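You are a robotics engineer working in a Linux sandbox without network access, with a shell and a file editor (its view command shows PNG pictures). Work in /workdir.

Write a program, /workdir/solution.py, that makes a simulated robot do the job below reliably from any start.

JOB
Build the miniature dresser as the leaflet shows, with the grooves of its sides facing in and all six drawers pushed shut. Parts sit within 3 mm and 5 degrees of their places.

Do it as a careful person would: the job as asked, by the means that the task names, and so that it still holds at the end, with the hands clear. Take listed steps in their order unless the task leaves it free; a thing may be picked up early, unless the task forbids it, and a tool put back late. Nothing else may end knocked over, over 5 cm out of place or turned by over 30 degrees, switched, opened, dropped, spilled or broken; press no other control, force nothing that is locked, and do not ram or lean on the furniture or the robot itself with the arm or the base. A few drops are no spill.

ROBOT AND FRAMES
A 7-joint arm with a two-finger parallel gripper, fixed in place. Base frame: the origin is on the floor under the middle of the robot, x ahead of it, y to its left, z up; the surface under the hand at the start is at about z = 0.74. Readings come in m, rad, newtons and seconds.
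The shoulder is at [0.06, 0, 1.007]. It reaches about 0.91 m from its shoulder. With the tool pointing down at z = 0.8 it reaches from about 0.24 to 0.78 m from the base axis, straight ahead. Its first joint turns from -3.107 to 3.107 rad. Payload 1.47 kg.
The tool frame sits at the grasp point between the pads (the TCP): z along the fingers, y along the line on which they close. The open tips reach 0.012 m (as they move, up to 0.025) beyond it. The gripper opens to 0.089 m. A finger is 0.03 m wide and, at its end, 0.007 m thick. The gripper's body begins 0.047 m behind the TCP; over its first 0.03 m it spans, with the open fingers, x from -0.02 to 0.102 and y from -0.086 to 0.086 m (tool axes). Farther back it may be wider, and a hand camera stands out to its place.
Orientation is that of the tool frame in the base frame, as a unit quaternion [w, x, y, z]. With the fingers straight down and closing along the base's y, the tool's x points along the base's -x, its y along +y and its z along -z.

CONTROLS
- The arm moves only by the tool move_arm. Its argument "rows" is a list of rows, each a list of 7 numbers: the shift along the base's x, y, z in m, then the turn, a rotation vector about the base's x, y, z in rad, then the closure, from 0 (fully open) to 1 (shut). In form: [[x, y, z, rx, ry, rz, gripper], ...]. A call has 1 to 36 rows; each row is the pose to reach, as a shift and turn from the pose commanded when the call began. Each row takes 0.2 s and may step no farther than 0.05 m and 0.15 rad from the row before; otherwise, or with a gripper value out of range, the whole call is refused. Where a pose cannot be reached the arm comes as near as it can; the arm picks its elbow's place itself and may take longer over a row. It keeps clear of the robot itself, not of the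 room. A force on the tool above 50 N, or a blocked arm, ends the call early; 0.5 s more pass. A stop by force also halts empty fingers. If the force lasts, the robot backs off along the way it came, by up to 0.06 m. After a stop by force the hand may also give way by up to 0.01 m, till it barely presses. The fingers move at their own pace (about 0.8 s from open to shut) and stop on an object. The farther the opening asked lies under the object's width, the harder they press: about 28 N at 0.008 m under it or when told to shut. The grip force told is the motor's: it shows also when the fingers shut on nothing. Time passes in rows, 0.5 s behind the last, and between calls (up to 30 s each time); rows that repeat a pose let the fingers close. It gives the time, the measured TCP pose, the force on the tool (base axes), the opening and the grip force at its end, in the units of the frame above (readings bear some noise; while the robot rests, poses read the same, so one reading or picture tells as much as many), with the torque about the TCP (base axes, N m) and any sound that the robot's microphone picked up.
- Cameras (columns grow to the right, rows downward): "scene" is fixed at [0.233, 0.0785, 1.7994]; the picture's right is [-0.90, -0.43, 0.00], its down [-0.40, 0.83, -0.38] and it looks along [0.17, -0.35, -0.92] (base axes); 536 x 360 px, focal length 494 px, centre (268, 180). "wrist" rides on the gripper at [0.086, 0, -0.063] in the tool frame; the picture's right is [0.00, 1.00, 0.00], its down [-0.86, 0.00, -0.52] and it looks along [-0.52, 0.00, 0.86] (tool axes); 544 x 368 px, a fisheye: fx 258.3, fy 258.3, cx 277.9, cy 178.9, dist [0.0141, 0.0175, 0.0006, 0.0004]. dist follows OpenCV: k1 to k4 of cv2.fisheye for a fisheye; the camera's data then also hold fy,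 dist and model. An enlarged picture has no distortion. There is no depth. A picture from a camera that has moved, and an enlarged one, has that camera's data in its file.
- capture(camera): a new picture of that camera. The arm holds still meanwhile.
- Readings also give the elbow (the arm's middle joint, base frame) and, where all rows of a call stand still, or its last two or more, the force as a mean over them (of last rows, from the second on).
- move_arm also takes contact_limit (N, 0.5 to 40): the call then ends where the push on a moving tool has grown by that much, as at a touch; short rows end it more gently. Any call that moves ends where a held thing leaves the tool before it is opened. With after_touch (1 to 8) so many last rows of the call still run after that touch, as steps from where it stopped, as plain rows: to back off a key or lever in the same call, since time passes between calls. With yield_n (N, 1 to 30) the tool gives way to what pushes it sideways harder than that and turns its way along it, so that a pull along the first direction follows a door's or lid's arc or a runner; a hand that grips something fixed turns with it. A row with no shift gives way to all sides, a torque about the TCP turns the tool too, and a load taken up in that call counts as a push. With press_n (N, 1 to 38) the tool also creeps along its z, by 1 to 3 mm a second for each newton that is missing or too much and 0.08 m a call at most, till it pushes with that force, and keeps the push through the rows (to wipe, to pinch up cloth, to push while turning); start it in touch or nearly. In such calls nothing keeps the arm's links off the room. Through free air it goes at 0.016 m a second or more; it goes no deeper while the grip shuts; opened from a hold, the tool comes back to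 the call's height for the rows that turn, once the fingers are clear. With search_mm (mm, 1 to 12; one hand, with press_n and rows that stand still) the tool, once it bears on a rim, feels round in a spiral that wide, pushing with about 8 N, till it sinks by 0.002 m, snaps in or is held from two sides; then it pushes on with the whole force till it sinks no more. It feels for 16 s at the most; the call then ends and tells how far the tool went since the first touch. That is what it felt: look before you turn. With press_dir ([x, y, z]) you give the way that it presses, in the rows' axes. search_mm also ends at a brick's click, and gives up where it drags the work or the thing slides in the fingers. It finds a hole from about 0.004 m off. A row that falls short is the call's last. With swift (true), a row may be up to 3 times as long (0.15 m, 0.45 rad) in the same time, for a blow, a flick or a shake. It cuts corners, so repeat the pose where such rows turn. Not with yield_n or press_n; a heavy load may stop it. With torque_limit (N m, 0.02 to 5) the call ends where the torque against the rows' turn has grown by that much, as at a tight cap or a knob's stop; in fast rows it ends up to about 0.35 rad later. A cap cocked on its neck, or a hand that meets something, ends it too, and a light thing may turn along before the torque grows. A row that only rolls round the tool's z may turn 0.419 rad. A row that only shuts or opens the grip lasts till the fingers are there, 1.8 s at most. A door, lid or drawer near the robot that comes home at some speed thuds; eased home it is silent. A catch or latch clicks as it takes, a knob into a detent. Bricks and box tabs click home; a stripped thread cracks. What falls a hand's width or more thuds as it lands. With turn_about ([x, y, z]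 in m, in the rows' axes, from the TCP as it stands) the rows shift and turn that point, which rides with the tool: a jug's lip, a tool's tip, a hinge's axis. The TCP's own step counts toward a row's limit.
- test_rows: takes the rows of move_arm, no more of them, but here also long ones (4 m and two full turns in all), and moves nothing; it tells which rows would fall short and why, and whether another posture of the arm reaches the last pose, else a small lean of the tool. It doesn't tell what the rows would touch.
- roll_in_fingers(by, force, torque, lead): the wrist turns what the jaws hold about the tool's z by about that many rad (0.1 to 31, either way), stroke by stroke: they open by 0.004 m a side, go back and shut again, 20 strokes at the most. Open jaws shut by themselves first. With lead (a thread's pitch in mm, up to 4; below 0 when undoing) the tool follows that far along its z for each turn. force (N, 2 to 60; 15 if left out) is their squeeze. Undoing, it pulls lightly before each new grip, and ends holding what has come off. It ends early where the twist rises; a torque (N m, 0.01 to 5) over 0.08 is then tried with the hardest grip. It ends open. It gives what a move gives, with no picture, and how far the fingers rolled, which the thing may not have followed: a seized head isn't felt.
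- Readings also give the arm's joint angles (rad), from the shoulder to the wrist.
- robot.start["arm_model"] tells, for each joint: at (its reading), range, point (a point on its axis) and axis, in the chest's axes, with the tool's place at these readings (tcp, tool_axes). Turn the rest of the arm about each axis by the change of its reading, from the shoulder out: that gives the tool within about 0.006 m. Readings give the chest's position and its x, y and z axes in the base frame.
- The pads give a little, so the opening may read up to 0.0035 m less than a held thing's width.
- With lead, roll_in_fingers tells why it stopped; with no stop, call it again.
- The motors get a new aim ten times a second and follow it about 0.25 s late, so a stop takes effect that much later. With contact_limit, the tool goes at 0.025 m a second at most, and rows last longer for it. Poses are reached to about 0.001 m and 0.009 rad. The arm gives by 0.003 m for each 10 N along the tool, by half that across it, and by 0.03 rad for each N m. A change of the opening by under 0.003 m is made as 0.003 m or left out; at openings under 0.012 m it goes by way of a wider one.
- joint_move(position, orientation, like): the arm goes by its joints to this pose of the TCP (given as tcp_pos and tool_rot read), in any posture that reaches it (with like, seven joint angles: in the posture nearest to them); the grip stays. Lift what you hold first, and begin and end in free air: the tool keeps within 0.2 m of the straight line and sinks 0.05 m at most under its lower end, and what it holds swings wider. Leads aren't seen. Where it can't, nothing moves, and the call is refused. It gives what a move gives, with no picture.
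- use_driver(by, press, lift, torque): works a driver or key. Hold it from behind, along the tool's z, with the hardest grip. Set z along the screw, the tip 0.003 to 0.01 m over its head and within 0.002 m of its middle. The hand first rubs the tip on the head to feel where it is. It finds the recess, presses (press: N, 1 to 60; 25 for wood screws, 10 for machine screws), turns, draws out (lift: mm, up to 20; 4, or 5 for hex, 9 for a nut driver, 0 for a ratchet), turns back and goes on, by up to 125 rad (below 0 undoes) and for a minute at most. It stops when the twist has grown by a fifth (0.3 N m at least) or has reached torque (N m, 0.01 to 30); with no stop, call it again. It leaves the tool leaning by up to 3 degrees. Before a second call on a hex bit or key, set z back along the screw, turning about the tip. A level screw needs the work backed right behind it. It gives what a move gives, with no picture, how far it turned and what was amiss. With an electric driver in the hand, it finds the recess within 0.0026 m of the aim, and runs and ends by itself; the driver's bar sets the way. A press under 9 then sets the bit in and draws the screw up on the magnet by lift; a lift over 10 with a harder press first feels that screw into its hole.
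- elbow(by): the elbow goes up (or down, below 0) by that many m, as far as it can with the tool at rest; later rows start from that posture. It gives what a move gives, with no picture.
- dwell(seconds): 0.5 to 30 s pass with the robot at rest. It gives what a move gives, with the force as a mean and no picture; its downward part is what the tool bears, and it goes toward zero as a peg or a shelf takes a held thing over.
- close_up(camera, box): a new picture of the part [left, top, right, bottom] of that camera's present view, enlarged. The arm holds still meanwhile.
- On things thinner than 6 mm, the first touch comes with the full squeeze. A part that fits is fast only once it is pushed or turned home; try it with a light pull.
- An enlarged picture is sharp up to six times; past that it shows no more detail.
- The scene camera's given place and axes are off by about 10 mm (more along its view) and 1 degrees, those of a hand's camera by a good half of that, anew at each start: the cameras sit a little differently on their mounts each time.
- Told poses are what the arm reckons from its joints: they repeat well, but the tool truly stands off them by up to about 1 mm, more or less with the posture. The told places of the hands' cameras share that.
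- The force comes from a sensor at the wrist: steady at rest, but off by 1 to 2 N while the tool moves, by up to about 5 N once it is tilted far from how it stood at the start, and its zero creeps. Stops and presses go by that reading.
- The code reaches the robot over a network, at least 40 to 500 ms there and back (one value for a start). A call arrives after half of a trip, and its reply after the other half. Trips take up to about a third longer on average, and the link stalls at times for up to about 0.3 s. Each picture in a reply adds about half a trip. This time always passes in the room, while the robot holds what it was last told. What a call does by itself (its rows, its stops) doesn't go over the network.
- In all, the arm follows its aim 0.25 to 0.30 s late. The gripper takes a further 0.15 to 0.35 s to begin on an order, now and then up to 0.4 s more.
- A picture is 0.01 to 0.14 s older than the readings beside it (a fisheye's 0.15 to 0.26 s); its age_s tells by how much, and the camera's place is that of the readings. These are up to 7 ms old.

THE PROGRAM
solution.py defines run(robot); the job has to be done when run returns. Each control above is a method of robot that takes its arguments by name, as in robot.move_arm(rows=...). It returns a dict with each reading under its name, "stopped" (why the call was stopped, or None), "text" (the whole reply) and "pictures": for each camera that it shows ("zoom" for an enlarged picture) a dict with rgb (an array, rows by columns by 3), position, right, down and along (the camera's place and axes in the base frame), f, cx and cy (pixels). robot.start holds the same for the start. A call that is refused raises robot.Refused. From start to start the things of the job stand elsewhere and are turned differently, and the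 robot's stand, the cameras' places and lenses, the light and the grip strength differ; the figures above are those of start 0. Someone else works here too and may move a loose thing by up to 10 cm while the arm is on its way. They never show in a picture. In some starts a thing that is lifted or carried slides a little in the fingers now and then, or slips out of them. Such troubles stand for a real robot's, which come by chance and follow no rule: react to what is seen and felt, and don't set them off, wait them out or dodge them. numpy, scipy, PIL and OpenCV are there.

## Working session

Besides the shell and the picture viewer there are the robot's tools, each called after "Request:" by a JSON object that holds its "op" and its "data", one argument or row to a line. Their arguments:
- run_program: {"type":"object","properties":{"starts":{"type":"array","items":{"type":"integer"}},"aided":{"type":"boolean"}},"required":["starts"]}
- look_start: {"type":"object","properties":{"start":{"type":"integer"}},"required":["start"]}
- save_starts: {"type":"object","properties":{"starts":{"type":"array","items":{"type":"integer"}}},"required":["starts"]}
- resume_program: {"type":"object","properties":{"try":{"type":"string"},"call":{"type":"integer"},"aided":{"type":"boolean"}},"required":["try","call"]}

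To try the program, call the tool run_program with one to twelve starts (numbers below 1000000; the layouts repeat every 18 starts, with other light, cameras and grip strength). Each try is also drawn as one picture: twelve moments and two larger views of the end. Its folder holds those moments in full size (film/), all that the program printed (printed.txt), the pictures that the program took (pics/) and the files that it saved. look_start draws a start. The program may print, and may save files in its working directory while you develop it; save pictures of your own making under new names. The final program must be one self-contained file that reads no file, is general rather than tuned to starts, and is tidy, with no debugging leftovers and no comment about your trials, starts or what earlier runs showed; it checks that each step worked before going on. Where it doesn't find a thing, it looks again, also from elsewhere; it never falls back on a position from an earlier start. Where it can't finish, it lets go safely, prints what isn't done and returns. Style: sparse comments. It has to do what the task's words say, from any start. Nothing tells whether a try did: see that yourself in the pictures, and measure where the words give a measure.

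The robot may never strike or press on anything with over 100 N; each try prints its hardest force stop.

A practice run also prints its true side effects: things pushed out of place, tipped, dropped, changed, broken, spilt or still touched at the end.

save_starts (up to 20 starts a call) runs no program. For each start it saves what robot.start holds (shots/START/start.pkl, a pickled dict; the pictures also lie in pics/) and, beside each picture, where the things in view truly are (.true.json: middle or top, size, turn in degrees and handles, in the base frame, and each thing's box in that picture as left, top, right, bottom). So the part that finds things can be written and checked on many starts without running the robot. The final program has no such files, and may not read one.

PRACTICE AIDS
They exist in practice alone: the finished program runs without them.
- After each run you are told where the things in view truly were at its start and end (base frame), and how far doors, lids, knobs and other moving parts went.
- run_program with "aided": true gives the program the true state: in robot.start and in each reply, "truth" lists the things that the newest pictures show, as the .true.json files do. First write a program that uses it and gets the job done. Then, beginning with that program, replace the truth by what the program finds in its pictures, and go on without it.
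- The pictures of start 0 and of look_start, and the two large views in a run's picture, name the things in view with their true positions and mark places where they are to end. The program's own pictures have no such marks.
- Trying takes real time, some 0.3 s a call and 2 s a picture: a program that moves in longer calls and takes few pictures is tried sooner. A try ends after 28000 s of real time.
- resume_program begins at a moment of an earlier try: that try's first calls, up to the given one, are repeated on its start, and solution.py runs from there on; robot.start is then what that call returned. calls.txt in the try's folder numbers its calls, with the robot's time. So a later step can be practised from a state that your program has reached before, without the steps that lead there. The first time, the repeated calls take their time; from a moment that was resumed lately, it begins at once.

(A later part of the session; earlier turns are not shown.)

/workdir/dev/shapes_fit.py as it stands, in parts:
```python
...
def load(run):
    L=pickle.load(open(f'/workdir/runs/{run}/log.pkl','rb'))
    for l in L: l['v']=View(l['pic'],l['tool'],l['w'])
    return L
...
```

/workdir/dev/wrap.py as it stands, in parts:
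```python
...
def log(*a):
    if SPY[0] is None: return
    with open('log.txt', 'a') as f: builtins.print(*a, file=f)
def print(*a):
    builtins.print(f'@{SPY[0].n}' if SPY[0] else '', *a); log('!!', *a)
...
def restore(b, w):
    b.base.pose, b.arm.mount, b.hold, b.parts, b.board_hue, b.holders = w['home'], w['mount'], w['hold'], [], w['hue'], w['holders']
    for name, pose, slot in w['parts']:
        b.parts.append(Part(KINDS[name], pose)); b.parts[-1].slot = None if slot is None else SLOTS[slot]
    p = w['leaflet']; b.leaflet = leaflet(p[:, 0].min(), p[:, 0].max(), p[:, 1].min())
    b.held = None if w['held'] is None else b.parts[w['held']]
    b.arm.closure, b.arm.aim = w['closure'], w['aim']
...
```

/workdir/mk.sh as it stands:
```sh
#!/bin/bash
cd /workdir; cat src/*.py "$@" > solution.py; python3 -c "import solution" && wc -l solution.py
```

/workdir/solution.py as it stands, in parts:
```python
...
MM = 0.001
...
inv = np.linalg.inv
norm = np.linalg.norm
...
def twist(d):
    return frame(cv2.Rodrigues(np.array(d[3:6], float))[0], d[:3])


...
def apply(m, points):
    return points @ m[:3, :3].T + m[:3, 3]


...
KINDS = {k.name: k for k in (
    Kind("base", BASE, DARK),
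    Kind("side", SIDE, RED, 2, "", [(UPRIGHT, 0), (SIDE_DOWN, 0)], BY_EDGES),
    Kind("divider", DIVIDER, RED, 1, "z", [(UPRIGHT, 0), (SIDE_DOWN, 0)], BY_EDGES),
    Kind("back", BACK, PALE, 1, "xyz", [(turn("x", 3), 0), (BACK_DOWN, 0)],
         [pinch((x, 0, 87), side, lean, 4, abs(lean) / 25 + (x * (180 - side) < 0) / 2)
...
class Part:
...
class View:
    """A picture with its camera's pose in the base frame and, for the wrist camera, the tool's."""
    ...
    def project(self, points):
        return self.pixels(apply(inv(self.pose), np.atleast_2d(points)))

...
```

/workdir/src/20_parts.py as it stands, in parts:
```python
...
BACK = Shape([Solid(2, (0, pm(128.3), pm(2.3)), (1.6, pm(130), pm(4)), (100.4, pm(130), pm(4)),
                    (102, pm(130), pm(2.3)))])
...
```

```bash
cd /workdir; sed -n 211,328p runs/014_start49/log.txt | sed -e 's/ q=\[.*\]//' -e 's/err=\[[^]]*\]\[[^]]*\]//' -e 's/the force on the tool changed.*//' | cut -c1-170 | grep -v 'judge\|identify'
```

```text
== back mark 174 t=352
  take back[-270.   36.   31.][-177.    0.   -0.] cost 0.00 room 9 g [ 31.   0. 102.] [ 0.  0. -1.] [ 0.6   0.2  -0.    1.97 -0.04  0.92  2.18]
  [175] move_arm rows=9 lim=None t=356.1 p=[496.8 288.3 928.7] F=[-0.1  0.4  0.8] w=56.4 
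  [176] move_arm rows=1 lim=None t=357.1 p=[496.9 289.1 910.8] F=[-0.5  0.   0.3] w=56.4 
  [177] move_arm rows=1 lim=None t=358.8 p=[496.4 288.5 910.6] F=[-0.4 -0.3 -0.1] w=22.3 
  fit 36 @179 back: d=[-0.02 -0.78 -0.19][ 1.38 -0.03  0.02]  sup=0.66 bal=0.54 ev=44 n=272
  [180] move_arm rows=11 lim=6.0 t=363.9 p=[497.2 288.6 850. ] F=[-0.4 -0.4  0. ] w=22.1 
  [181] move_arm rows=1 lim=None t=365.6 p=[498.1 288.9 850.1] F=[-1.2  0.   0.2] w=4.1 
  [182] move_arm rows=6 lim=None t=367.6 p=[497.6 288.3 875.8] F=[ 0.1  0.2 -0.7] w=4.1 
  fit 37 @184 back held: d=[ 1.18 -0.57  0.09][ 0.04 -0.31 -0.19]  sup=0.56 bal=0.47 ev=17 n=229
  fit 38 @184 back held: d=[ 2.2  -0.55 -2.23][ 0.04  0.94 -0.15]  sup=0.58 bal=0.47 ev=21 n=231
  [185] move_arm rows=13 lim=None t=373.2 p=[495.1  20.4 998.2] F=[-0.6  0.1  0. ] w=4.1 
  [186] move_arm rows=4 lim=None t=374.9 p=[495.7  19.7 884.5] F=[-0.1 -0.3 -0.1] w=4.1 
  fit 39 @188 back held: d=[-0.57  0.17 -0.05][-0.06  0.22  0.16]  sup=0.56 bal=0.49 ev=17 n=205
  fit 40 @188 back held: d=[1.24 0.11 2.35][-0.15  3.99  0.41]  sup=0.56 bal=0.40 ev=16 n=166
  fit 41 @188 base+: d=[ 1.02 -0.11 -0.37][ 0.02  0.08 -0.05]  sup=0.76 bal=0.74 ev=76 n=359
  [189] move_arm rows=5 lim=6.0 t=378.8 p=[491.8  18.3 872.2] F=[-0.5 -0.5 -0.4] w=4.1 
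  fit 42 @191 back held: d=[ 0.24  0.06 -0.11][ 0.24  1.32 -0.18]  sup=0.58 bal=0.50 ev=19 n=200
  fit 43 @191 back held: d=[ 1.74  0.12 -2.44][ 0.27  0.68 -0.19]  sup=0.57 bal=0.54 ev=18 n=174
  fit 44 @191 base+: d=[ 0.96 -0.11 -0.37][ 0.03  0.07 -0.07]  sup=0.76 bal=0.73 ev=76 n=356
  [192] move_arm rows=2 lim=6.0 t=382.0 p=[491.8  18.5 872.1] F=[-0.5 -0.3 -0.1] w=4.1 
  [193] move_arm rows=14 lim=7.0 t=385.0 p=[492.   17.9 865.6] F=[-0.6  0.5 -0.6] w=4.1 STOP stopped in row 11: 
  fit 45 @195 back held: d=[ 0.97 -0.27  0.8 ][-0.32  1.08  0.45]  sup=0.56 bal=0.42 ev=16 n=157
  fit 46 @195 back held: d=[ 2.64 -0.24  1.55][-0.52  4.06  0.54]  sup=0.58 bal=0.48 ev=18 n=166
  [196] move_arm rows=5 lim=None t=388.8 p=[491.4  18.5 875.9] F=[-0.2  0.1 -0.3] w=4.1 
  fit 47 @198 back held: d=[0.19 0.09 0.94][-0.03  0.53 -0.26]  sup=0.56 bal=0.49 ev=15 n=198
  fit 48 @198 back held: d=[0.83 0.04 1.05][ 0.    1.43 -0.09]  sup=0.56 bal=0.44 ev=15 n=173
  fit 49 @198 base+: d=[ 0.91 -0.17 -0.49][0.03 0.08 0.07]  sup=0.73 bal=0.71 ev=72 n=347
  [199] move_arm rows=2 lim=6.0 t=392.0 p=[491.2  20.3 873.5] F=[-0.6 -0.3 -0.2] w=4.1 
  fit 50 @201 back held: d=[-0.54  0.09 -1.4 ][-0.   -1.84 -0.16]  sup=0.56 bal=0.36 ev=16 n=190
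  fit 51 @201 back held: d=[2.58 0.01 1.3 ][-0.    5.61  0.24]  sup=0.54 bal=0.45 ev=12 n=143
  fit 52 @201 base+: d=[ 0.47 -0.18 -0.39][0.04 0.08 0.07]  sup=0.74 bal=0.72 ev=78 n=375
  [202] move_arm rows=2 lim=6.0 t=395.5 p=[491.4  20.2 872.5] F=[-0.1  0.1  0. ] w=4.1 
  fit 53 @204 back held: d=[ 0.05  0.23 -0.6 ][ 0.24 -0.74 -0.01]  sup=0.60 bal=0.46 ev=19 n=166
  fit 54 @204 back held: d=[ 0.62  0.29 -3.4 ][ 0.36 -3.11 -0.04]  sup=0.59 bal=0.54 ev=18 n=166
  fit 55 @204 base+: d=[ 0.64 -0.29 -0.24][0.03 0.06 0.06]  sup=0.76 bal=0.75 ev=77 n=329
  [205] move_arm rows=1 lim=6.0 t=398.6 p=[491.7  20.4 872.5] F=[-0.3 -0.2  0.1] w=4.1 
  [206] move_arm rows=14 lim=7.0 t=401.7 p=[491.9  19.7 864.1] F=[-0.5  0.   0. ] w=4.1 STOP stopped in row 11: 
  fit 56 @208 back held: d=[-0.3   0.74 -0.12][-0.19  0.21  0.14]  sup=0.62 bal=0.45 ev=17 n=151
  [209] move_arm rows=5 lim=None t=405.4 p=[491.6  20.2 874.4] F=[-0.3 -0.2 -0.2] w=4.1 
  fit 57 @211 back held: d=[ 1.66 -0.79  1.17][-0.09  2.28  0.13]  sup=0.53 bal=0.38 ev=12 n=173
  fit 58 @211 back held: d=[ 2.27 -0.76 -1.34][-0.02  1.26  0.15]  sup=0.55 bal=0.42 ev=13 n=192
  fit 59 @211 base+: d=[ 0.56 -0.78 -0.29][0.03 0.08 0.02]  sup=0.77 bal=0.75 ev=77 n=320
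  [212] move_arm rows=2 lim=6.0 t=408.7 p=[490.6  21.3 873.4] F=[-0.3  0.   0. ] w=4.1 
  fit 60 @214 back held: d=[-0.06 -0.08 -0.6 ][-0.06 -1.22 -0.27]  sup=0.57 bal=0.40 ev=12 n=135
  fit 61 @214 back held: d=[-1.48 -0.02 -6.36][ 0.15 -1.24 -0.34]  sup=0.55 bal=0.37 ev=14 n=141
  fit 62 @214 base+: d=[ 0.35 -0.68 -0.29][0.04 0.07 0.02]  sup=0.76 bal=0.74 ev=74 n=292
  [215] move_arm rows=2 lim=6.0 t=412.1 p=[490.4  21.6 873. ] F=[-0.4  0.3 -0.3] w=4.1 
  [216] move_arm rows=15 lim=7.0 t=415.8 p=[490.4  21.1 862.3] F=[ 0.  -0.1  0.1] w=4.1 STOP stopped in row 14: 
  fit 63 @218 back held: d=[-0.5  -0.19 -1.7 ][ 0.13 -3.03 -0.11]  sup=0.58 bal=0.40 ev=14 n=166
  fit 64 @218 back held: d=[ 1.9  -0.42  4.03][-0.11  9.12  0.5 ]  sup=0.52 bal=0.31 ev=11 n=145
  [219] move_arm rows=4 lim=None t=419.4 p=[490.5  21.2 871.3] F=[-0.3  0.   0.1] w=4.1 
  fit 65 @221 back held: d=[-0.53  0.2  -0.82][ 0.11 -1.02  0.04]  sup=0.54 bal=0.47 ev=14 n=162
  fit 66 @221 back held: d=[-1.93  0.17  0.31][ 0.22 -1.54 -0.  ]  sup=0.59 bal=0.56 ev=15 n=163
  fit 67 @221 base+: d=[ 0.21 -1.02 -0.09][0.05 0.05 0.07]  sup=0.73 bal=0.72 ev=73 n=342
  [222] move_arm rows=4 lim=6.0 t=423.1 p=[490.7  21.3 869.7] F=[-0.3  0.   0.3] w=4.1 
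  fit 68 @224 back held: d=[ 0.35 -0.13  0.73][0.06 1.35 0.13]  sup=0.56 bal=0.47 ev=14 n=181
  fit 69 @224 back held: d=[ 2.07 -0.18 -2.06][0.09 0.56 0.36]  sup=0.51 bal=0.52 ev=12 n=175
  fit 70 @224 base+: d=[ 0.47 -1.03 -0.22][ 0.05  0.07 -0.  ]  sup=0.75 bal=0.73 ev=71 n=319
  [225] move_arm rows=2 lim=6.0 t=426.5 p=[490.6  20.9 870.7] F=[-0.1  0.2 -0.2] w=4.1 
  fit 71 @227 back held: d=[ 0.67 -0.07  0.68][-0.14  0.92  0.22]  sup=0.53 bal=0.47 ev=13 n=168
  fit 72 @227 back held: d=[ 1.42 -0.07 -0.21][-0.29  6.26  0.39]  sup=0.49 bal=0.31 ev=9 n=153
  fit 73 @227 base+: d=[ 0.5  -1.12 -0.22][ 0.05  0.08 -0.  ]  sup=0.72 bal=0.71 ev=66 n=308
  [228] move_arm rows=1 lim=6.0 t=429.7 p=[490.5  21.3 870.5] F=[-0.1  0.2  0. ] w=4.1 
  [229] move_arm rows=14 lim=7.0 t=432.7 p=[490.7  21.5 863.9] F=[-0.2  0.   0.3] w=4.1 STOP stopped in row 11: 
  fit 74 @231 back held: d=[ 0.75 -0.28  1.07][0.   1.61 0.14]  sup=0.57 bal=0.47 ev=18 n=183
  fit 75 @231 back held: d=[ 1.41 -0.26  1.43][-0.24  2.73  0.19]  sup=0.56 bal=0.43 ev=17 n=171
  [232] move_arm rows=5 lim=None t=436.5 p=[490.4  21.3 875.3] F=[-0.3  0.  -0.4] w=4.1 
!! back: the back doesn't go in
  set down [-269.85   39.16  -19.59]
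  [233] move_arm rows=13 lim=None t=440.2 p=[497.2 292.2 998.3] F=[-0.8  0.1  0.3] w=4.1 
  [234] move_arm rows=5 lim=None t=442.0 p=[497.2 292.  876.1] F=[-0.5  0.2  0.5] w=4.1 
  [235] move_arm rows=12 lim=4.0 t=445.2 p=[496.9 291.5 852.1] F=[-0.1  0.7  0.7] w=4.1 STOP stopped in row 12: 
  [236] move_arm rows=1 lim=None t=446.7 p=[496.9 291.5 852. ] F=[-0.4  0.2  0.4] w=12.0 
  [237] move_arm rows=8 lim=None t=449.1 p=[492.1 290.5 912.1] F=[-0.5  0.   0.1] w=12.0 
  [238] move_arm rows=8 lim=None t=452.5 p=[496.2 418.6 960.2] F=[-0.5 -0.9  0.5] w=12.0 
  [239] move_arm rows=1 lim=None t=455.3 p=[495.7 419.4 960. ] F=[-0.5 -0.6  0.6] w=88.3 
  [242] move_arm rows=6 lim=None t=459.9 p=[497.2 290.7 960. ] F=[-0.1 -0.6  0.2] w=88.3 
   OFF [ 0.72  1.37 -0.2 ] 0.15809383776469568
  [245] move_arm rows=5 lim=None t=464.3 p=[412.5 354.3 960.3] F=[ 0.1 -1.1  0.6] w=88.3 
   OFF [1.32 0.52 0.09] 0.15809383776470978
   planned [ 1.02  0.28 -0.02  1.74 -0.48  1.41  2.19]
  [246] joint_move rows=0 lim=None t=465.9 p=[411.8 353.7 960.5] F=[-0.2 -0.7  0.3] w=88.3 
  FOUND 16 drawer[400.  44.  -8.][ 0.  0. 48.] drawer[236.  12.  -7.][  0.   0. 173.] drawer[397. -91.  -7.][ -0.   1. 165.] top[-176. -155.   -6.][  -0. -180.   -0.] dra
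== back mark 248 t=467
  take back[-274.   34.   31.][6. 0. 0.] cost 0.01 room 9 g [ 31.   0. 102.] [ 0.  0. -1.] [ 0.62  0.16 -0.    2.04 -0.07  0.85  2.22]
  [249] move_arm rows=8 lim=None t=472.1 p=[488.7 293.1 908.9] F=[-0.4 -0.2  0.1] w=88.3 
  [250] move_arm rows=1 lim=None t=474.9 p=[490.  292.1 908.7] F=[-0.4 -0.3  0.1] w=22.3 
  fit 76 @252 back: d=[-0.63  0.13  0.13][ 0.12 -0.69 -0.19]  sup=0.64 bal=0.58 ev=30 n=215
  [253] move_arm rows=12 lim=6.0 t=480.3 p=[495.6 293.6 849.6] F=[-0.4 -0.4  0.5] w=22.3 
  [254] move_arm rows=1 lim=None t=481.7 p=[495.3 293.8 849.9] F=[-1.2  0.1  0.3] w=4.1 
  [255] move_arm rows=5 lim=None t=483.6 p=[495.3 294.1 875.3] F=[-0.3 -0.2 -0.7] w=4.1 
  fit 77 @257 back held: d=[ 0.89 -0.12  0.33][-0.16 -0.65 -0.26]  sup=0.55 bal=0.50 ev=15 n=226
  fit 78 @257 back held: d=[ 2.47 -0.07 -1.04][-0.16 -0.14 -0.22]  sup=0.55 bal=0.49 ev=16 n=228
  [258] move_arm rows=13 lim=None t=489.2 p=[495.2  19.7 998. ] F=[-0.3 -0.1 -0.1] w=4.1 
   planned [ 0.05 -0.13  0.    2.09 -0.01  1.18  1.62]
  [259] joint_move rows=0 lim=None t=490.7 p=[495.3  19.9 998.1] F=[-0.6  0.3 -0.3] w=4.1 
  [260] move_arm rows=4 lim=None t=492.3 p=[496.1  19.5 885.3] F=[-0.5 -0.1 -0.1] w=4.1 
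  fit 79 @262 back held: d=[-0.02 -0.02 -0.26][-0.02  0.03  0.2 ]  sup=0.52 bal=0.48 ev=12 n=209
  fit 80 @262 back held: d=[-2.08 -0.08 -1.04][-0.16  6.66  0.41]  sup=0.49 bal=0.36 ev=9 n=166
  fit 81 @262 base+: d=[ 0.25 -1.58 -0.06][0.05 0.08 0.  ]  sup=0.76 bal=0.73 ev=82 n=371
  [263] move_arm rows=5 lim=6.0 t=496.3 p=[489.9  18.8 872.8] F=[-0.3 -0.1  0.1] w=4.1 
  fit 82 @265 back held: d=[-0.61  0.07 -0.69][ 0.12  0.68 -0.2 ]  sup=0.61 bal=0.52 ev=17 n=163
  fit 83 @265 back held: d=[ 2.16  0.2  -5.11][ 0.16 -0.52 -0.23]  sup=0.56 bal=0.51 ev=17 n=170
  fit 84 @265 base+: d=[ 0.45 -1.43 -0.09][0.05 0.08 0.04]  sup=0.73 bal=0.71 ev=74 n=369
  [266] move_arm rows=1 lim=6.0 t=499.4 p=[490.4  17.5 871.6] F=[-0.2  0.   0. ] w=4.1 
  [267] move_arm rows=15 lim=7.0 t=503.2 p=[490.9  17.8 857.1] F=[-1.1  0.2  3.2] w=4.1 
   OFF [ 0.62 -0.35  1.17] 0.3886772530437466
  fit 85 @269 back held: d=[ 0.62 -0.    0.3 ][-0.13 -0.58  0.57]  sup=0.58 bal=0.43 ev=19 n=168
  fit 86 @269 back held: d=[ 0.82  0.02 -2.96][-0.05 -1.89  0.6 ]  sup=0.58 bal=0.52 ev=19 n=176
  pushed in: out -0.51 stop 0
  [270] move_arm rows=1 lim=None t=507.0 p=[490.5  17.9 855.9] F=[-0.5  0.1 -0.1] w=12.0 
  [271] move_arm rows=8 lim=None t=509.4 p=[490.   17.9 916.6] F=[-0.7 -0.1  0.7] w=12.0 
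  fit 87 @273 base+: d=[ 0.22 -1.47 -0.17][0.06 0.1  0.08]  sup=0.75 bal=0.75 ev=111 n=534
  fit 88 @273 back: d=[-0.01  0.02  0.43][0.22 0.15 0.06]  sup=0.61 bal=0.42 ev=21 n=172
  EXAMINED back [-0.01  0.02  0.43] 0.3
```

```bash
cd /workdir; cat tmp/mont.py; R=runs/014_start49; python3 tmp/mont.py tmp/m.png 3 0.9 $R/fit_036_0.jpg $R/fit_037_0.jpg $R/fit_039_0.jpg $R/fit_042_0.jpg $R/fit_044_0.jpg $R/fit_045_0.jpg
```

```text
import sys, cv2, numpy as np
out=sys.argv[1]; cols=int(sys.argv[2]); sc=float(sys.argv[3]); fs=sys.argv[4:]
ims=[]
for f in fs:
    im=cv2.imread(f); im=cv2.resize(im,None,fx=sc,fy=sc,interpolation=cv2.INTER_CUBIC if sc>1 else cv2.INTER_AREA)
    cv2.putText(im,f.split('/')[-1],(5,16),0,0.5,(0,255,255),1); ims.append(im)
h=max(i.shape[0] for i in ims); w=max(i.shape[1] for i in ims)
rows=(len(ims)+cols-1)//cols
m=np.zeros((rows*h,cols*w,3),np.uint8)
for k,im in enumerate(ims): m[k//cols*h:k//cols*h+im.shape[0],k%cols*w:k%cols*w+im.shape[1]]=im
cv2.imwrite(out,m)
```

View /workdir/tmp/m.png

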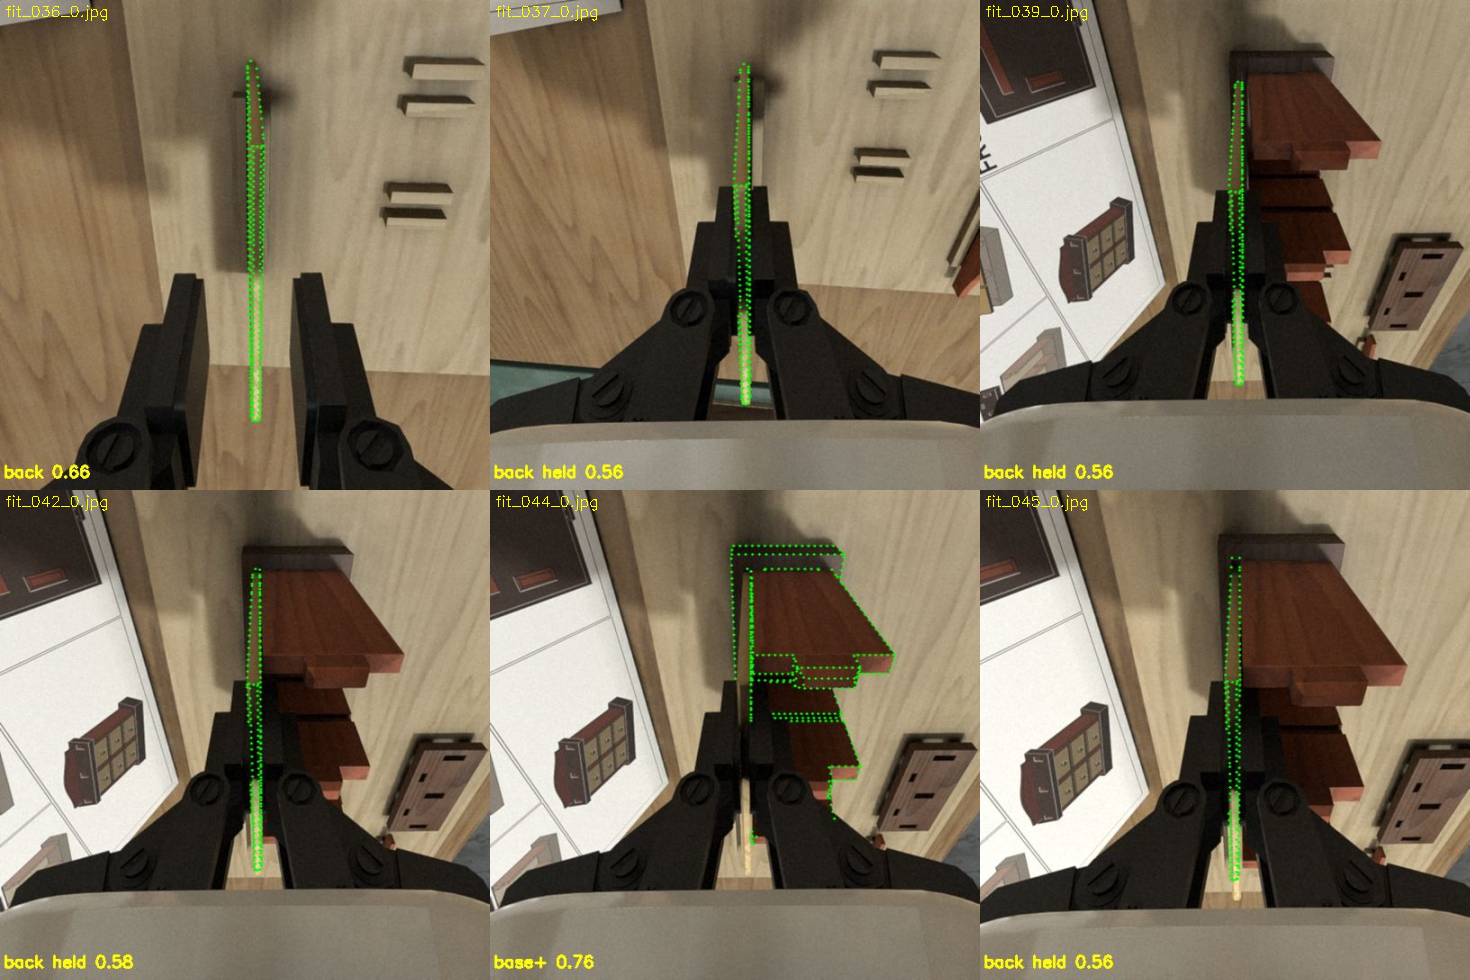

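```bash
cd /workdir; sed -n 664,713p runs/014_start49/log.txt | sed -e 's/ q=\[.*\]//' -e 's/err=\[[^]]*\]\[[^]]*\]//' -e 's/the force on the tool changed.*//' | cut -c1-170 | grep -v 'judge\|identify'; grep -B1 'EXAMINED.*drawer' runs/014_start49/log.txt | grep fit | cut -c1-60
```

```text
== upper left drawer mark 587 t=1135
  take drawer[345.  56.  -7.][ 0.  1. 45.] cost 1.32 room 9 g [  0. -24.  30.] [ 0.    0.26 -0.97] [-0.75  0.4   0.03  1.92  0.35  0.84  1.4 ]
  [588] move_arm rows=9 lim=None t=1141.7 p=[ 498.1 -323.8  836.5] F=[-0.7  0.5 -0.3] w=88.8 
  [589] move_arm rows=1 lim=None t=1143.2 p=[ 498.3 -323.7  836.6] F=[-0.7  0.7 -0.6] w=68.9 
  fit 173 @591 drawer: d=[-0.12  0.88 -0.3 ][ 0.52 -0.23  0.06]  sup=0.71 bal=0.67 ev=85 n=471
  [592] move_arm rows=12 lim=6.0 t=1149.9 p=[ 510.  -311.7  777.4] F=[-0.5  0.3 -0.1] w=68.9 
  [593] move_arm rows=1 lim=None t=1151.5 p=[ 509.9 -312.3  777.8] F=[-0.6  0.9  0.3] w=51.1 
  [594] move_arm rows=5 lim=None t=1153.3 p=[ 510.3 -311.4  802.9] F=[ 0.1  1.  -0.6] w=51.1 
  fit 174 @596 drawer held: d=[-0.49 -1.12 -0.17][-0.1   0.24 -0.57]  sup=0.73 bal=0.60 ev=75 n=353
  [597] move_arm rows=25 lim=None t=1161.4 p=[494.5 -93.7 954.9] F=[-0.1  0.2 -0.3] w=51.1 
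  [598] move_arm rows=19 lim=None t=1166.0 p=[400.3  58.6 937.7] F=[0.  0.2 0.4] w=51.1 
  [599] move_arm rows=4 lim=None t=1167.7 p=[377.3  80.7 928.7] F=[-1.3  0.1 -0.2] w=51.1 
  [600] move_arm rows=3 lim=None t=1169.1 p=[376.9  80.5 862. ] F=[-0.5  0.2 -0.5] w=51.1 
  fit 175 @602 drawer held: d=[-0.07  0.19 -0.07][-0.26  0.08 -0.44]  sup=0.79 bal=0.67 ev=74 n=312
  fit 176 @602 base+: d=[ 0.22  1.36 -0.17][ 0.05 -0.19  0.38]  sup=0.65 bal=0.69 ev=106 n=562
  [603] move_arm rows=5 lim=6.0 t=1173.5 p=[390.4  80.5 861.5] F=[-0.4  0.2  0.1] w=51.1 
  fit 177 @605 drawer held: d=[-0.02  0.11 -0.15][-0.01  0.03  0.02]  sup=0.79 bal=0.69 ev=73 n=307
  fit 178 @605 base+: d=[ 0.22  1.18 -0.39][ 0.11 -0.17  0.3 ]  sup=0.62 bal=0.64 ev=93 n=623
  [606] move_arm rows=1 lim=6.0 t=1176.9 p=[390.4  80.4 861.6] F=[-0.3  0.2  0.1] w=51.1 
  [607] move_arm rows=18 lim=7.0 t=1181.3 p=[417.7  80.2 861.3] F=[-0.6  0.4 -0.3] w=51.1 
  fit 179 @609 drawer held: d=[-0.23  0.    0.18][-0.02  0.61 -0.08]  sup=0.70 bal=0.54 ev=45 n=214
  pushed in: out 23.40 stop 23
  [610] move_arm rows=1 lim=None t=1184.6 p=[417.6  80.2 861.3] F=[-0.5  0.2 -0.1] w=59.3 
  [611] move_arm rows=4 lim=None t=1186.3 p=[390.6  81.  861.4] F=[-0.4  0.3  0.3] w=59.3 
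  [612] move_arm rows=1 lim=None t=1187.9 p=[390.8  80.9 861.5] F=[-0.6  0.3  0.3] w=22.3 
  [613] move_arm rows=1 lim=None t=1189.0 p=[394.1  78.9 863.1] F=[-0.7  0.1 -0.2] w=22.3 
  [614] move_arm rows=14 lim=9.0 t=1192.7 p=[421.4  79.9 862.8] F=[-1.   0.4 -0.6] w=22.3 
  [615] move_arm rows=5 lim=None t=1194.6 p=[393.2  79.6 893. ] F=[-0.6  0.6 -0.4] w=22.3 
  [616] move_arm rows=1 lim=None t=1196.5 p=[393.4  79.6 892.9] F=[-0.3  0.7 -0.2] w=72.0 
  fit 180 @618 base+: d=[ 0.24  1.06 -0.31][ 0.01 -0.19  0.47]  sup=0.61 bal=0.63 ev=122 n=1012
  fit 181 @618 drawer: d=[-0.07 -3.6  -0.68][ 0.21 -0.09  0.26]  sup=0.64 bal=0.44 ev=24 n=157
  EXAMINED upper left drawer [-0.1  -3.6  -0.67] 0.3
  [619] move_arm rows=1 lim=None t=1200.7 p=[393.4  79.6 892.9] F=[-0.3  0.5  0. ] w=22.3 
  [620] move_arm rows=8 lim=None t=1203.2 p=[413.6  80.1 862.8] F=[-0.4  0.6  0.5] w=22.3 
  [621] move_arm rows=8 lim=9.0 t=1205.6 p=[423.   79.7 863.2] F=[-1.3  0.5 -0.5] w=22.3 
  [622] move_arm rows=5 lim=None t=1207.4 p=[394.7  79.3 893.3] F=[-0.8  0.7  0.2] w=22.3 
  [623] move_arm rows=1 lim=None t=1209.5 p=[395.   79.3 893.4] F=[-0.8  0.5  0.3] w=72.0 
  fit 182 @625 base+: d=[ 0.18  0.99 -0.42][ 0.02 -0.17  0.45]  sup=0.56 bal=0.59 ev=93 n=926
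  fit 183 @625 drawer: d=[-0.05 -3.44 -0.59][ 0.17 -0.09  0.22]  sup=0.65 bal=0.45 ev=25 n=156
  EXAMINED upper left drawer [-0.07 -3.44 -0.59] 0.3
  [626] move_arm rows=1 lim=None t=1213.7 p=[395.   79.3 893.4] F=[-0.7  0.2  0. ] w=21.6 
  [627] move_arm rows=8 lim=None t=1216.1 p=[413.7  80.  863.5] F=[-0.8  0.5  0.1] w=21.6 
  [628] move_arm rows=9 lim=9.0 t=1218.8 p=[424.5  79.7 863.4] F=[-1.4  0.4  0.5] w=21.6 
  [629] move_arm rows=5 lim=None t=1220.6 p=[396.4  80.  892.5] F=[-0.4  0.6  0.4] w=21.6 
  [630] move_arm rows=1 lim=None t=1222.4 p=[396.8  79.9 892.6] F=[-0.6  0.4  0.3] w=72.0 
  fit 184 @632 base+: d=[ 0.25  0.95 -0.07][ 0.03 -0.18  0.45]  sup=0.56 bal=0.58 ev=92 n=940
  fit 185 @632 drawer: d=[-0.02 -3.34 -0.51][ 0.1  -0.07  0.12]  sup=0.67 bal=0.42 ev=27 n=155
  EXAMINED upper left drawer [-0.04 -3.34 -0.51] 0.2
!! upper left drawer: the upper left drawer doesn't sit in its place
  fit 144 @468 drawer: d=[-0.07  1.55 -0.19][ 0.48 -0.08 -0.
  fit 153 @504 drawer: d=[-0.12  0.74 -0.35][-0.25 -0.1   0.
  fit 162 @536 drawer: d=[-0.48  0.65  0.53][ 0.44 -0.21 -0.
  fit 171 @569 drawer: d=[ 0.34 -0.37  0.41][-0.38 -0.01  0.
  fit 181 @618 drawer: d=[-0.07 -3.6  -0.68][ 0.21 -0.09  0.
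  fit 183 @625 drawer: d=[-0.05 -3.44 -0.59][ 0.17 -0.09  0.
  fit 185 @632 drawer: d=[-0.02 -3.34 -0.51][ 0.1  -0.07  0.
```

```bash
cd /workdir; R=runs/014_start49; python3 - <<'E'
import pickle,glob
L=pickle.load(open('/workdir/runs/014_start49/log.pkl','rb'))
P=[f for f in sorted(glob.glob('/workdir/runs/014_start49/pics/*.png')) if '/000_' not in f and f.count('.')==1]
for k in (171,181,178): print(k,P[L['fits'][k]['views'][0][0]-1])
import cv2
cv2.imwrite('/workdir/tmp/a.png',cv2.imread(P[L['fits'][171]['views'][0][0]-1]))
cv2.imwrite('/workdir/tmp/b.png',cv2.imread(P[L['fits'][181]['views'][0][0]-1]))
E
python3 tmp/mont.py tmp/m.png 3 0.9 tmp/a.png $R/fit_171_0.jpg $R/fit_178_0.jpg tmp/b.png $R/fit_181_0.jpg $R/fit_180_0.jpg
```

```text
171 /workdir/runs/014_start49/pics/1337_zoom.png
181 /workdir/runs/014_start49/pics/1369_zoom.png
178 /workdir/runs/014_start49/pics/1361_zoom.png
```

View /workdir/tmp/m.png

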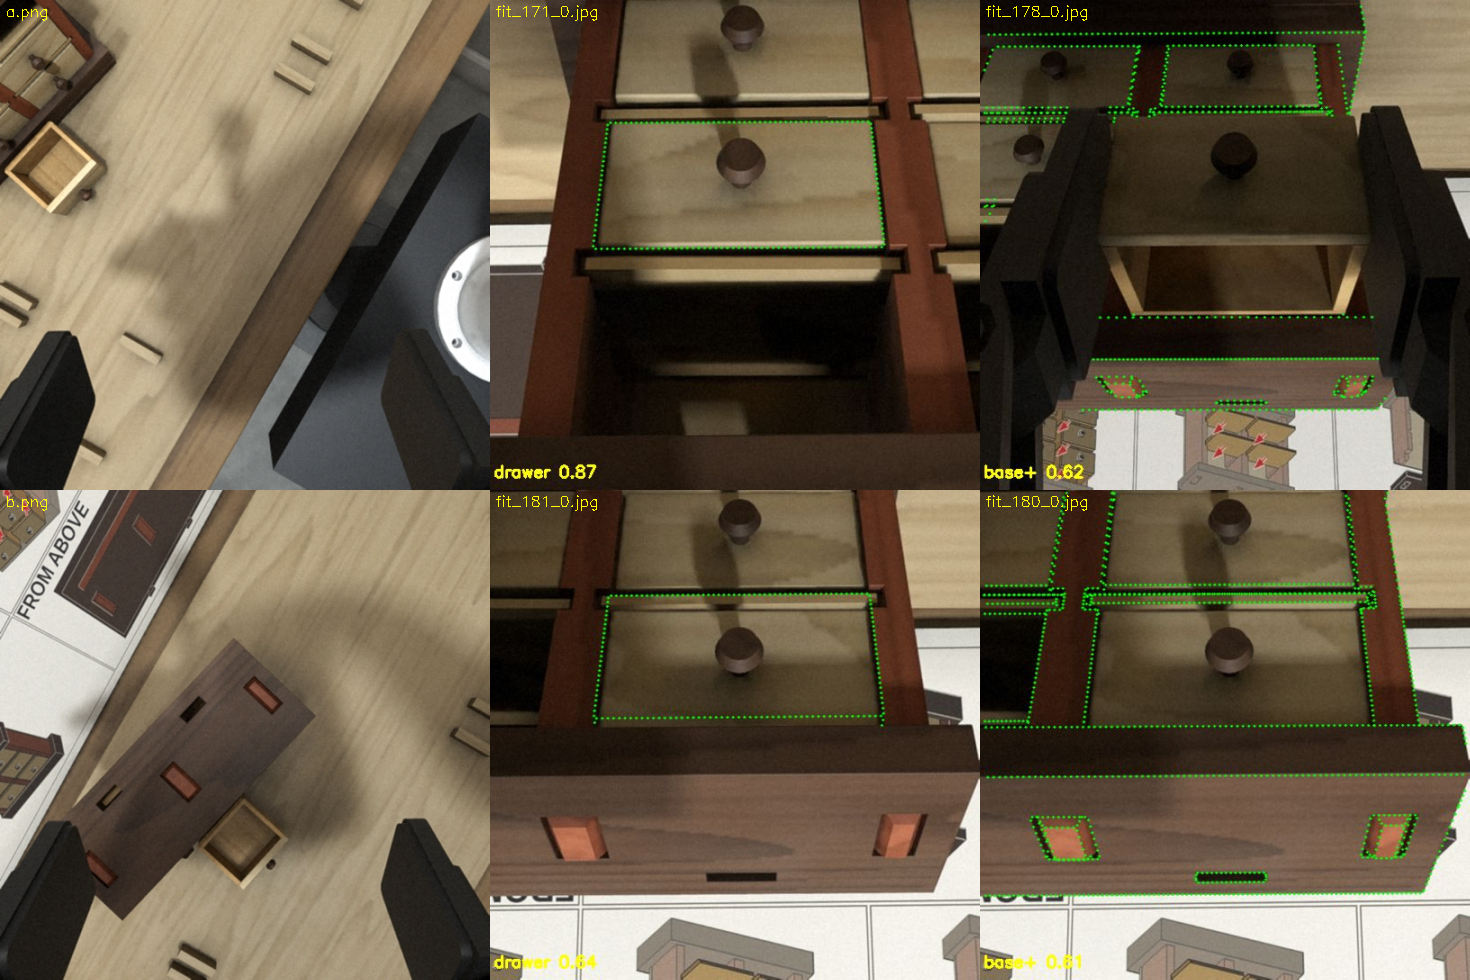

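```bash
cd /workdir; sed -i "s|for f in sorted(glob.glob(f'/workdir/runs/{run}/pics/\*.png')):|for f in sorted(glob.glob(f'/workdir/runs/{run}/pics/*.png'),key=lambda f:int(f.split('/')[-1].split('_')[0])):|" dev/load.py
cat > dev/load.py <<'E'
import sys,pickle,json,time,glob,functools
sys.path.insert(0,'/workdir')
from solution import *
import solution
from PIL import Image
@functools.cache
def files(run):
    return [f for f in sorted(glob.glob(f'/workdir/runs/{run}/pics/*.png'),key=lambda f:int(f.split('/')[-1].split('_')[0])) if '/000_' not in f and f.count('.')==1]
def pic(run,index):
    f=files(run)[index-1]; d=json.load(open(f[:-4]+'.json')); d['rgb']=np.array(Image.open(f).convert('RGB')); d['file']=f; return d
def views(run, items):
    vs=[]
    for index,tool,opening,pose in items:
        p=pic(run,index); v=View(p,tool,opening); v.pose=pose; v.file=p['file']; vs.append(v)
    return vs
def bench(start, cls=None):
    class R: pass
    R.start=pickle.load(open(f'/workdir/shots/{start%18}/start.pkl','rb'))
    return (cls or Builder)(R)
@functools.cache
def logof(run): return pickle.load(open(f'/workdir/runs/{run}/log.pkl','rb'))
def case(run,k):
    F=logof(run)['fits'][k]; b=bench(int(run.split('start')[1])); restore(b,F['world']); vs=views(run,F['views'])
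    parts=[([b.base]+b.parts)[p] if isinstance(p,int) else Part(KINDS[p[0]],p[1]) for p in F['parts']]
    return b,parts,vs,F
E
./mk.sh dev/wrap.py; cat > tmp/k1.py <<'E'
from dev.load import *
ims=[]
for run,k in (('014_start49',171),('014_start49',181),('014_start49',173),('014_start49',175),('014_start49',144),('014_start49',162)):
    b,parts,vs,F=case(run,k); v=vs[0]; p=parts[0]
    pose=F['pivot']@twist(F['d'])@inv(F['pivot'])@p.pose if k!=181 else p.pose
    c=v.project(apply(pose,np.array([0,-28,13])*MM))[0]; s=v.f*MM/norm(v.pose[:3,3]-p.centre)
    h=11*s; M=np.array([[200/h,0,200-c[0]*200/h],[0,200/h,200-c[1]*200/h]])
    im=cv2.warpAffine(np.ascontiguousarray(v.rgb[...,::-1]),M,(400,400),flags=cv2.INTER_CUBIC)
    im=(255*(im/255)**0.6).astype(np.uint8)
    for y,r in ((-32,3),(-30,4.5),(-27,2.2),(-24,2.2)):
        a=np.linspace(0,2*np.pi,24); P=v.project(apply(pose,np.c_[r*np.cos(a),0*a+y,13+r*np.sin(a)]*MM))
        for q in P@M[:,:2].T+M[:,2]: cv2.circle(im,tuple(np.int32(q)),1,(0,255,0),-1)
    ims.append(im)
cv2.imwrite('tmp/m.png',np.vstack([np.hstack(ims[:3]),np.hstack(ims[3:])]))
E
PYTHONPATH=. python3 tmp/k1.py
```

```text
1624 solution.pyTraceback (most recent call last):
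  File "/workdir/tmp/k1.py", line 1, in <module>
    from dev.load import *
  File "/workdir/dev/load.py", line 3, in <module>
    from solution import *
  File "/workdir/solution.py", line 6, in <module>
    import cv2
ModuleNotFoundError: No module named 'cv2'
```

View /workdir/tmp/m.png

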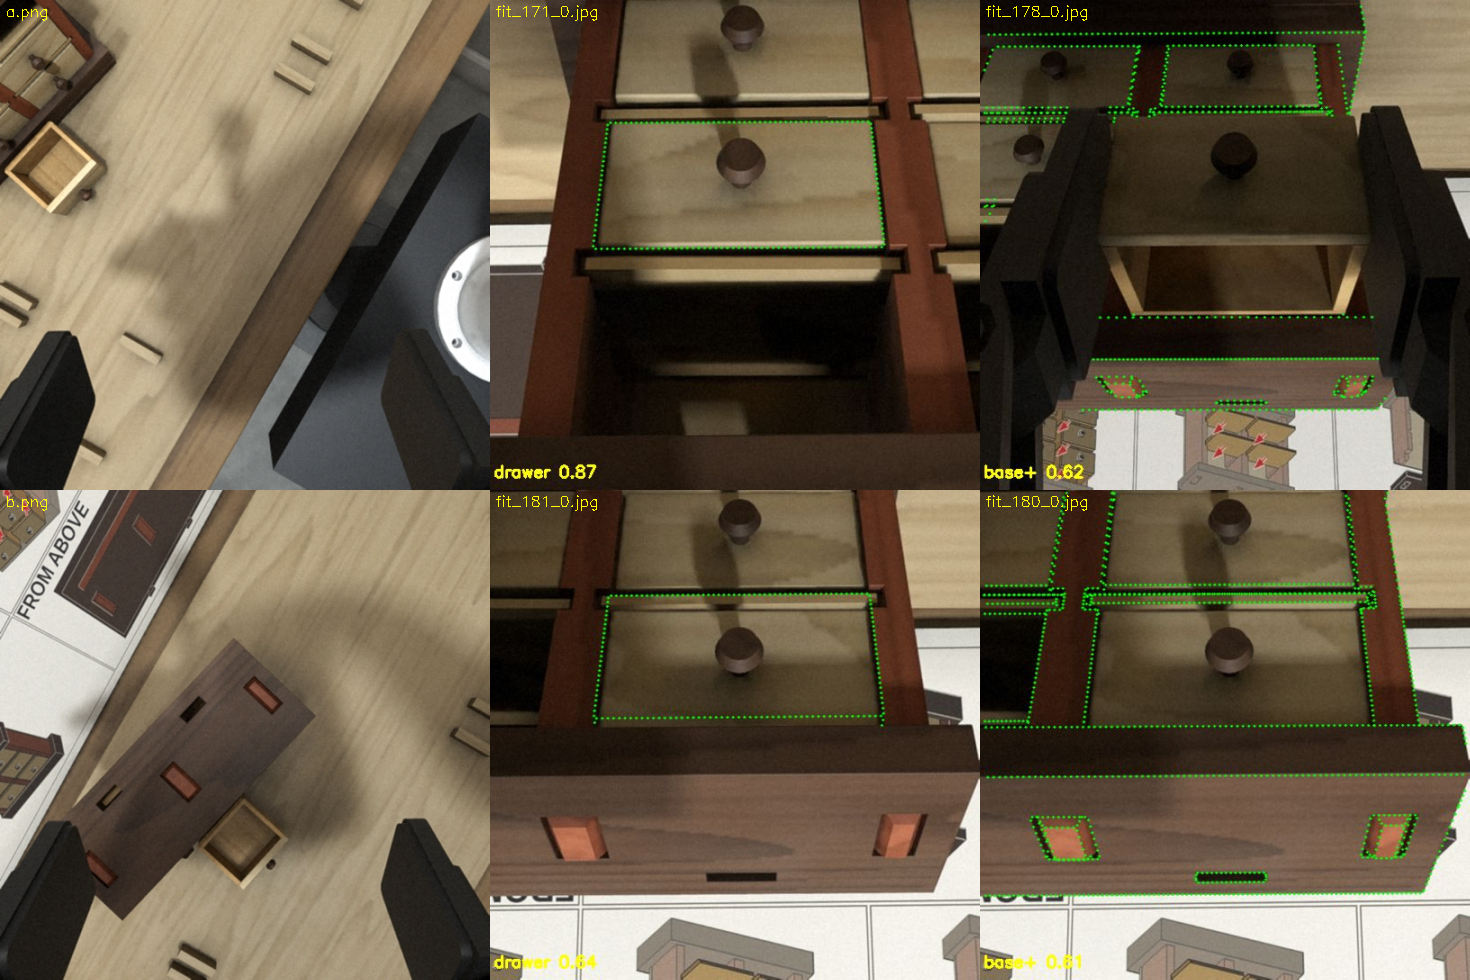

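```bash
cd /workdir; echo $PYTHONPATH; sed -i '1i import sys; sys.path.insert(0,"/workdir")' tmp/k1.py; python3 tmp/k1.py && echo ok
```

```text
ok
```

View /workdir/tmp/m.png

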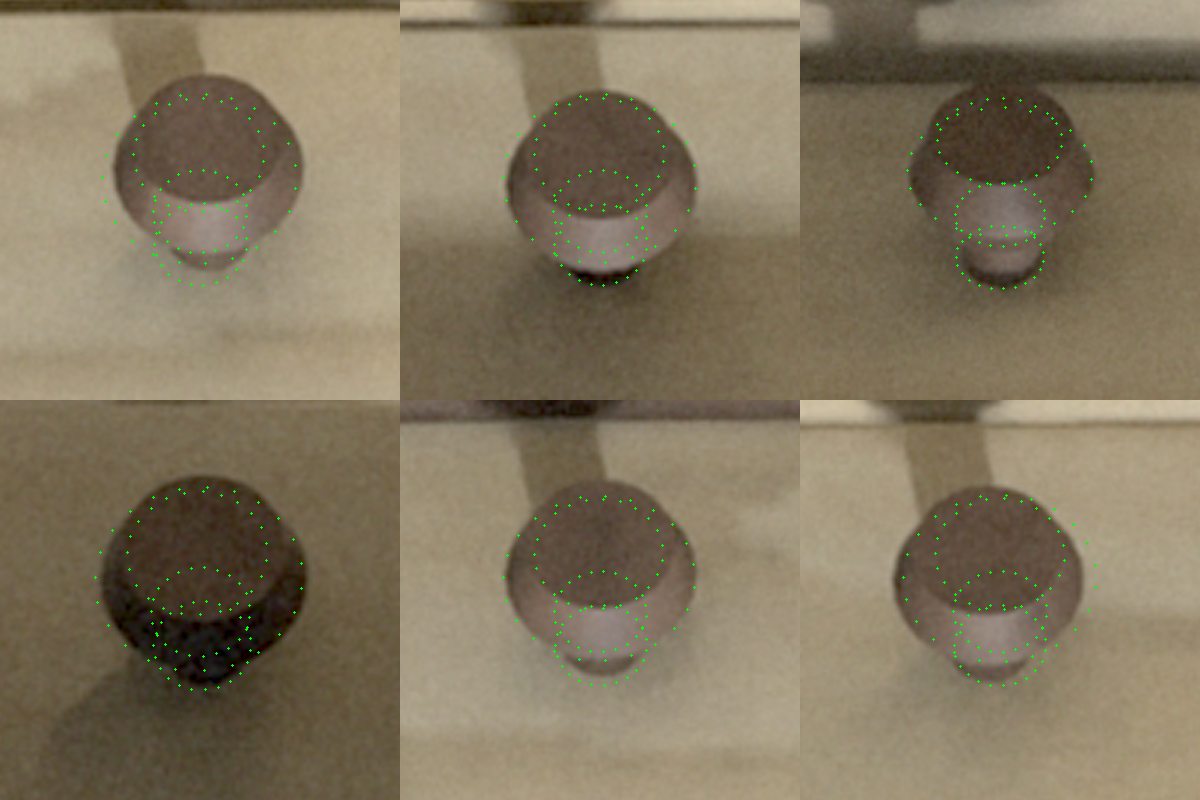

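```bash
cd /workdir; cat > tmp/k2.py <<'E'
from dev.load import *
rows=[[],[],[]]
for run,ks in (('014_start49',(37,39,42,77,82)),('014_start40',None),('014_start51',None),('014_start44',None)):
    if ks is None:
        ks=[int(l.split()[1]) for l in open(f'runs/{run}/log.txt') if 'back held' in l]; ks=[ks[0],ks[3]]
    h=None
    for k in ks:
        b,parts,vs,F=case(run,k); v=vs[0]; p=parts[0]
        if h is None or k==77: h=inv(v.tool)@p.pose
        pose=v.tool@h
        C=np.array([[s*65,0,z] for s in (-1,1) for z in (0,102)])*MM; T=apply(h,C)
        order=[np.argmax(T[:,0]+T[:,2]),np.argmax(T[:,0]-T[:,2]),np.argmax(-T[:,0]-T[:,2])]
        for r,i in zip(rows,order):
            c=v.project(apply(pose,C[i]))[0]; z=3; M=np.array([[z,0,66-c[0]*z],[0,z,110-c[1]*z]])
            im=cv2.warpAffine(np.ascontiguousarray(v.rgb[...,::-1]),M,(132,220),flags=cv2.INTER_CUBIC); im=(255*(im/255)**0.6).astype(np.uint8)
            for q in v.project(apply(pose,BACK.corners))@M[:,:2].T+M[:,2]: cv2.circle(im,tuple(np.int32(q)),1,(0,255,0),-1)
            r.append(im)
cv2.imwrite('tmp/m.png',np.vstack([np.hstack(r) for r in rows]))
E
python3 tmp/k2.py && echo ok
```

```text
ok
```

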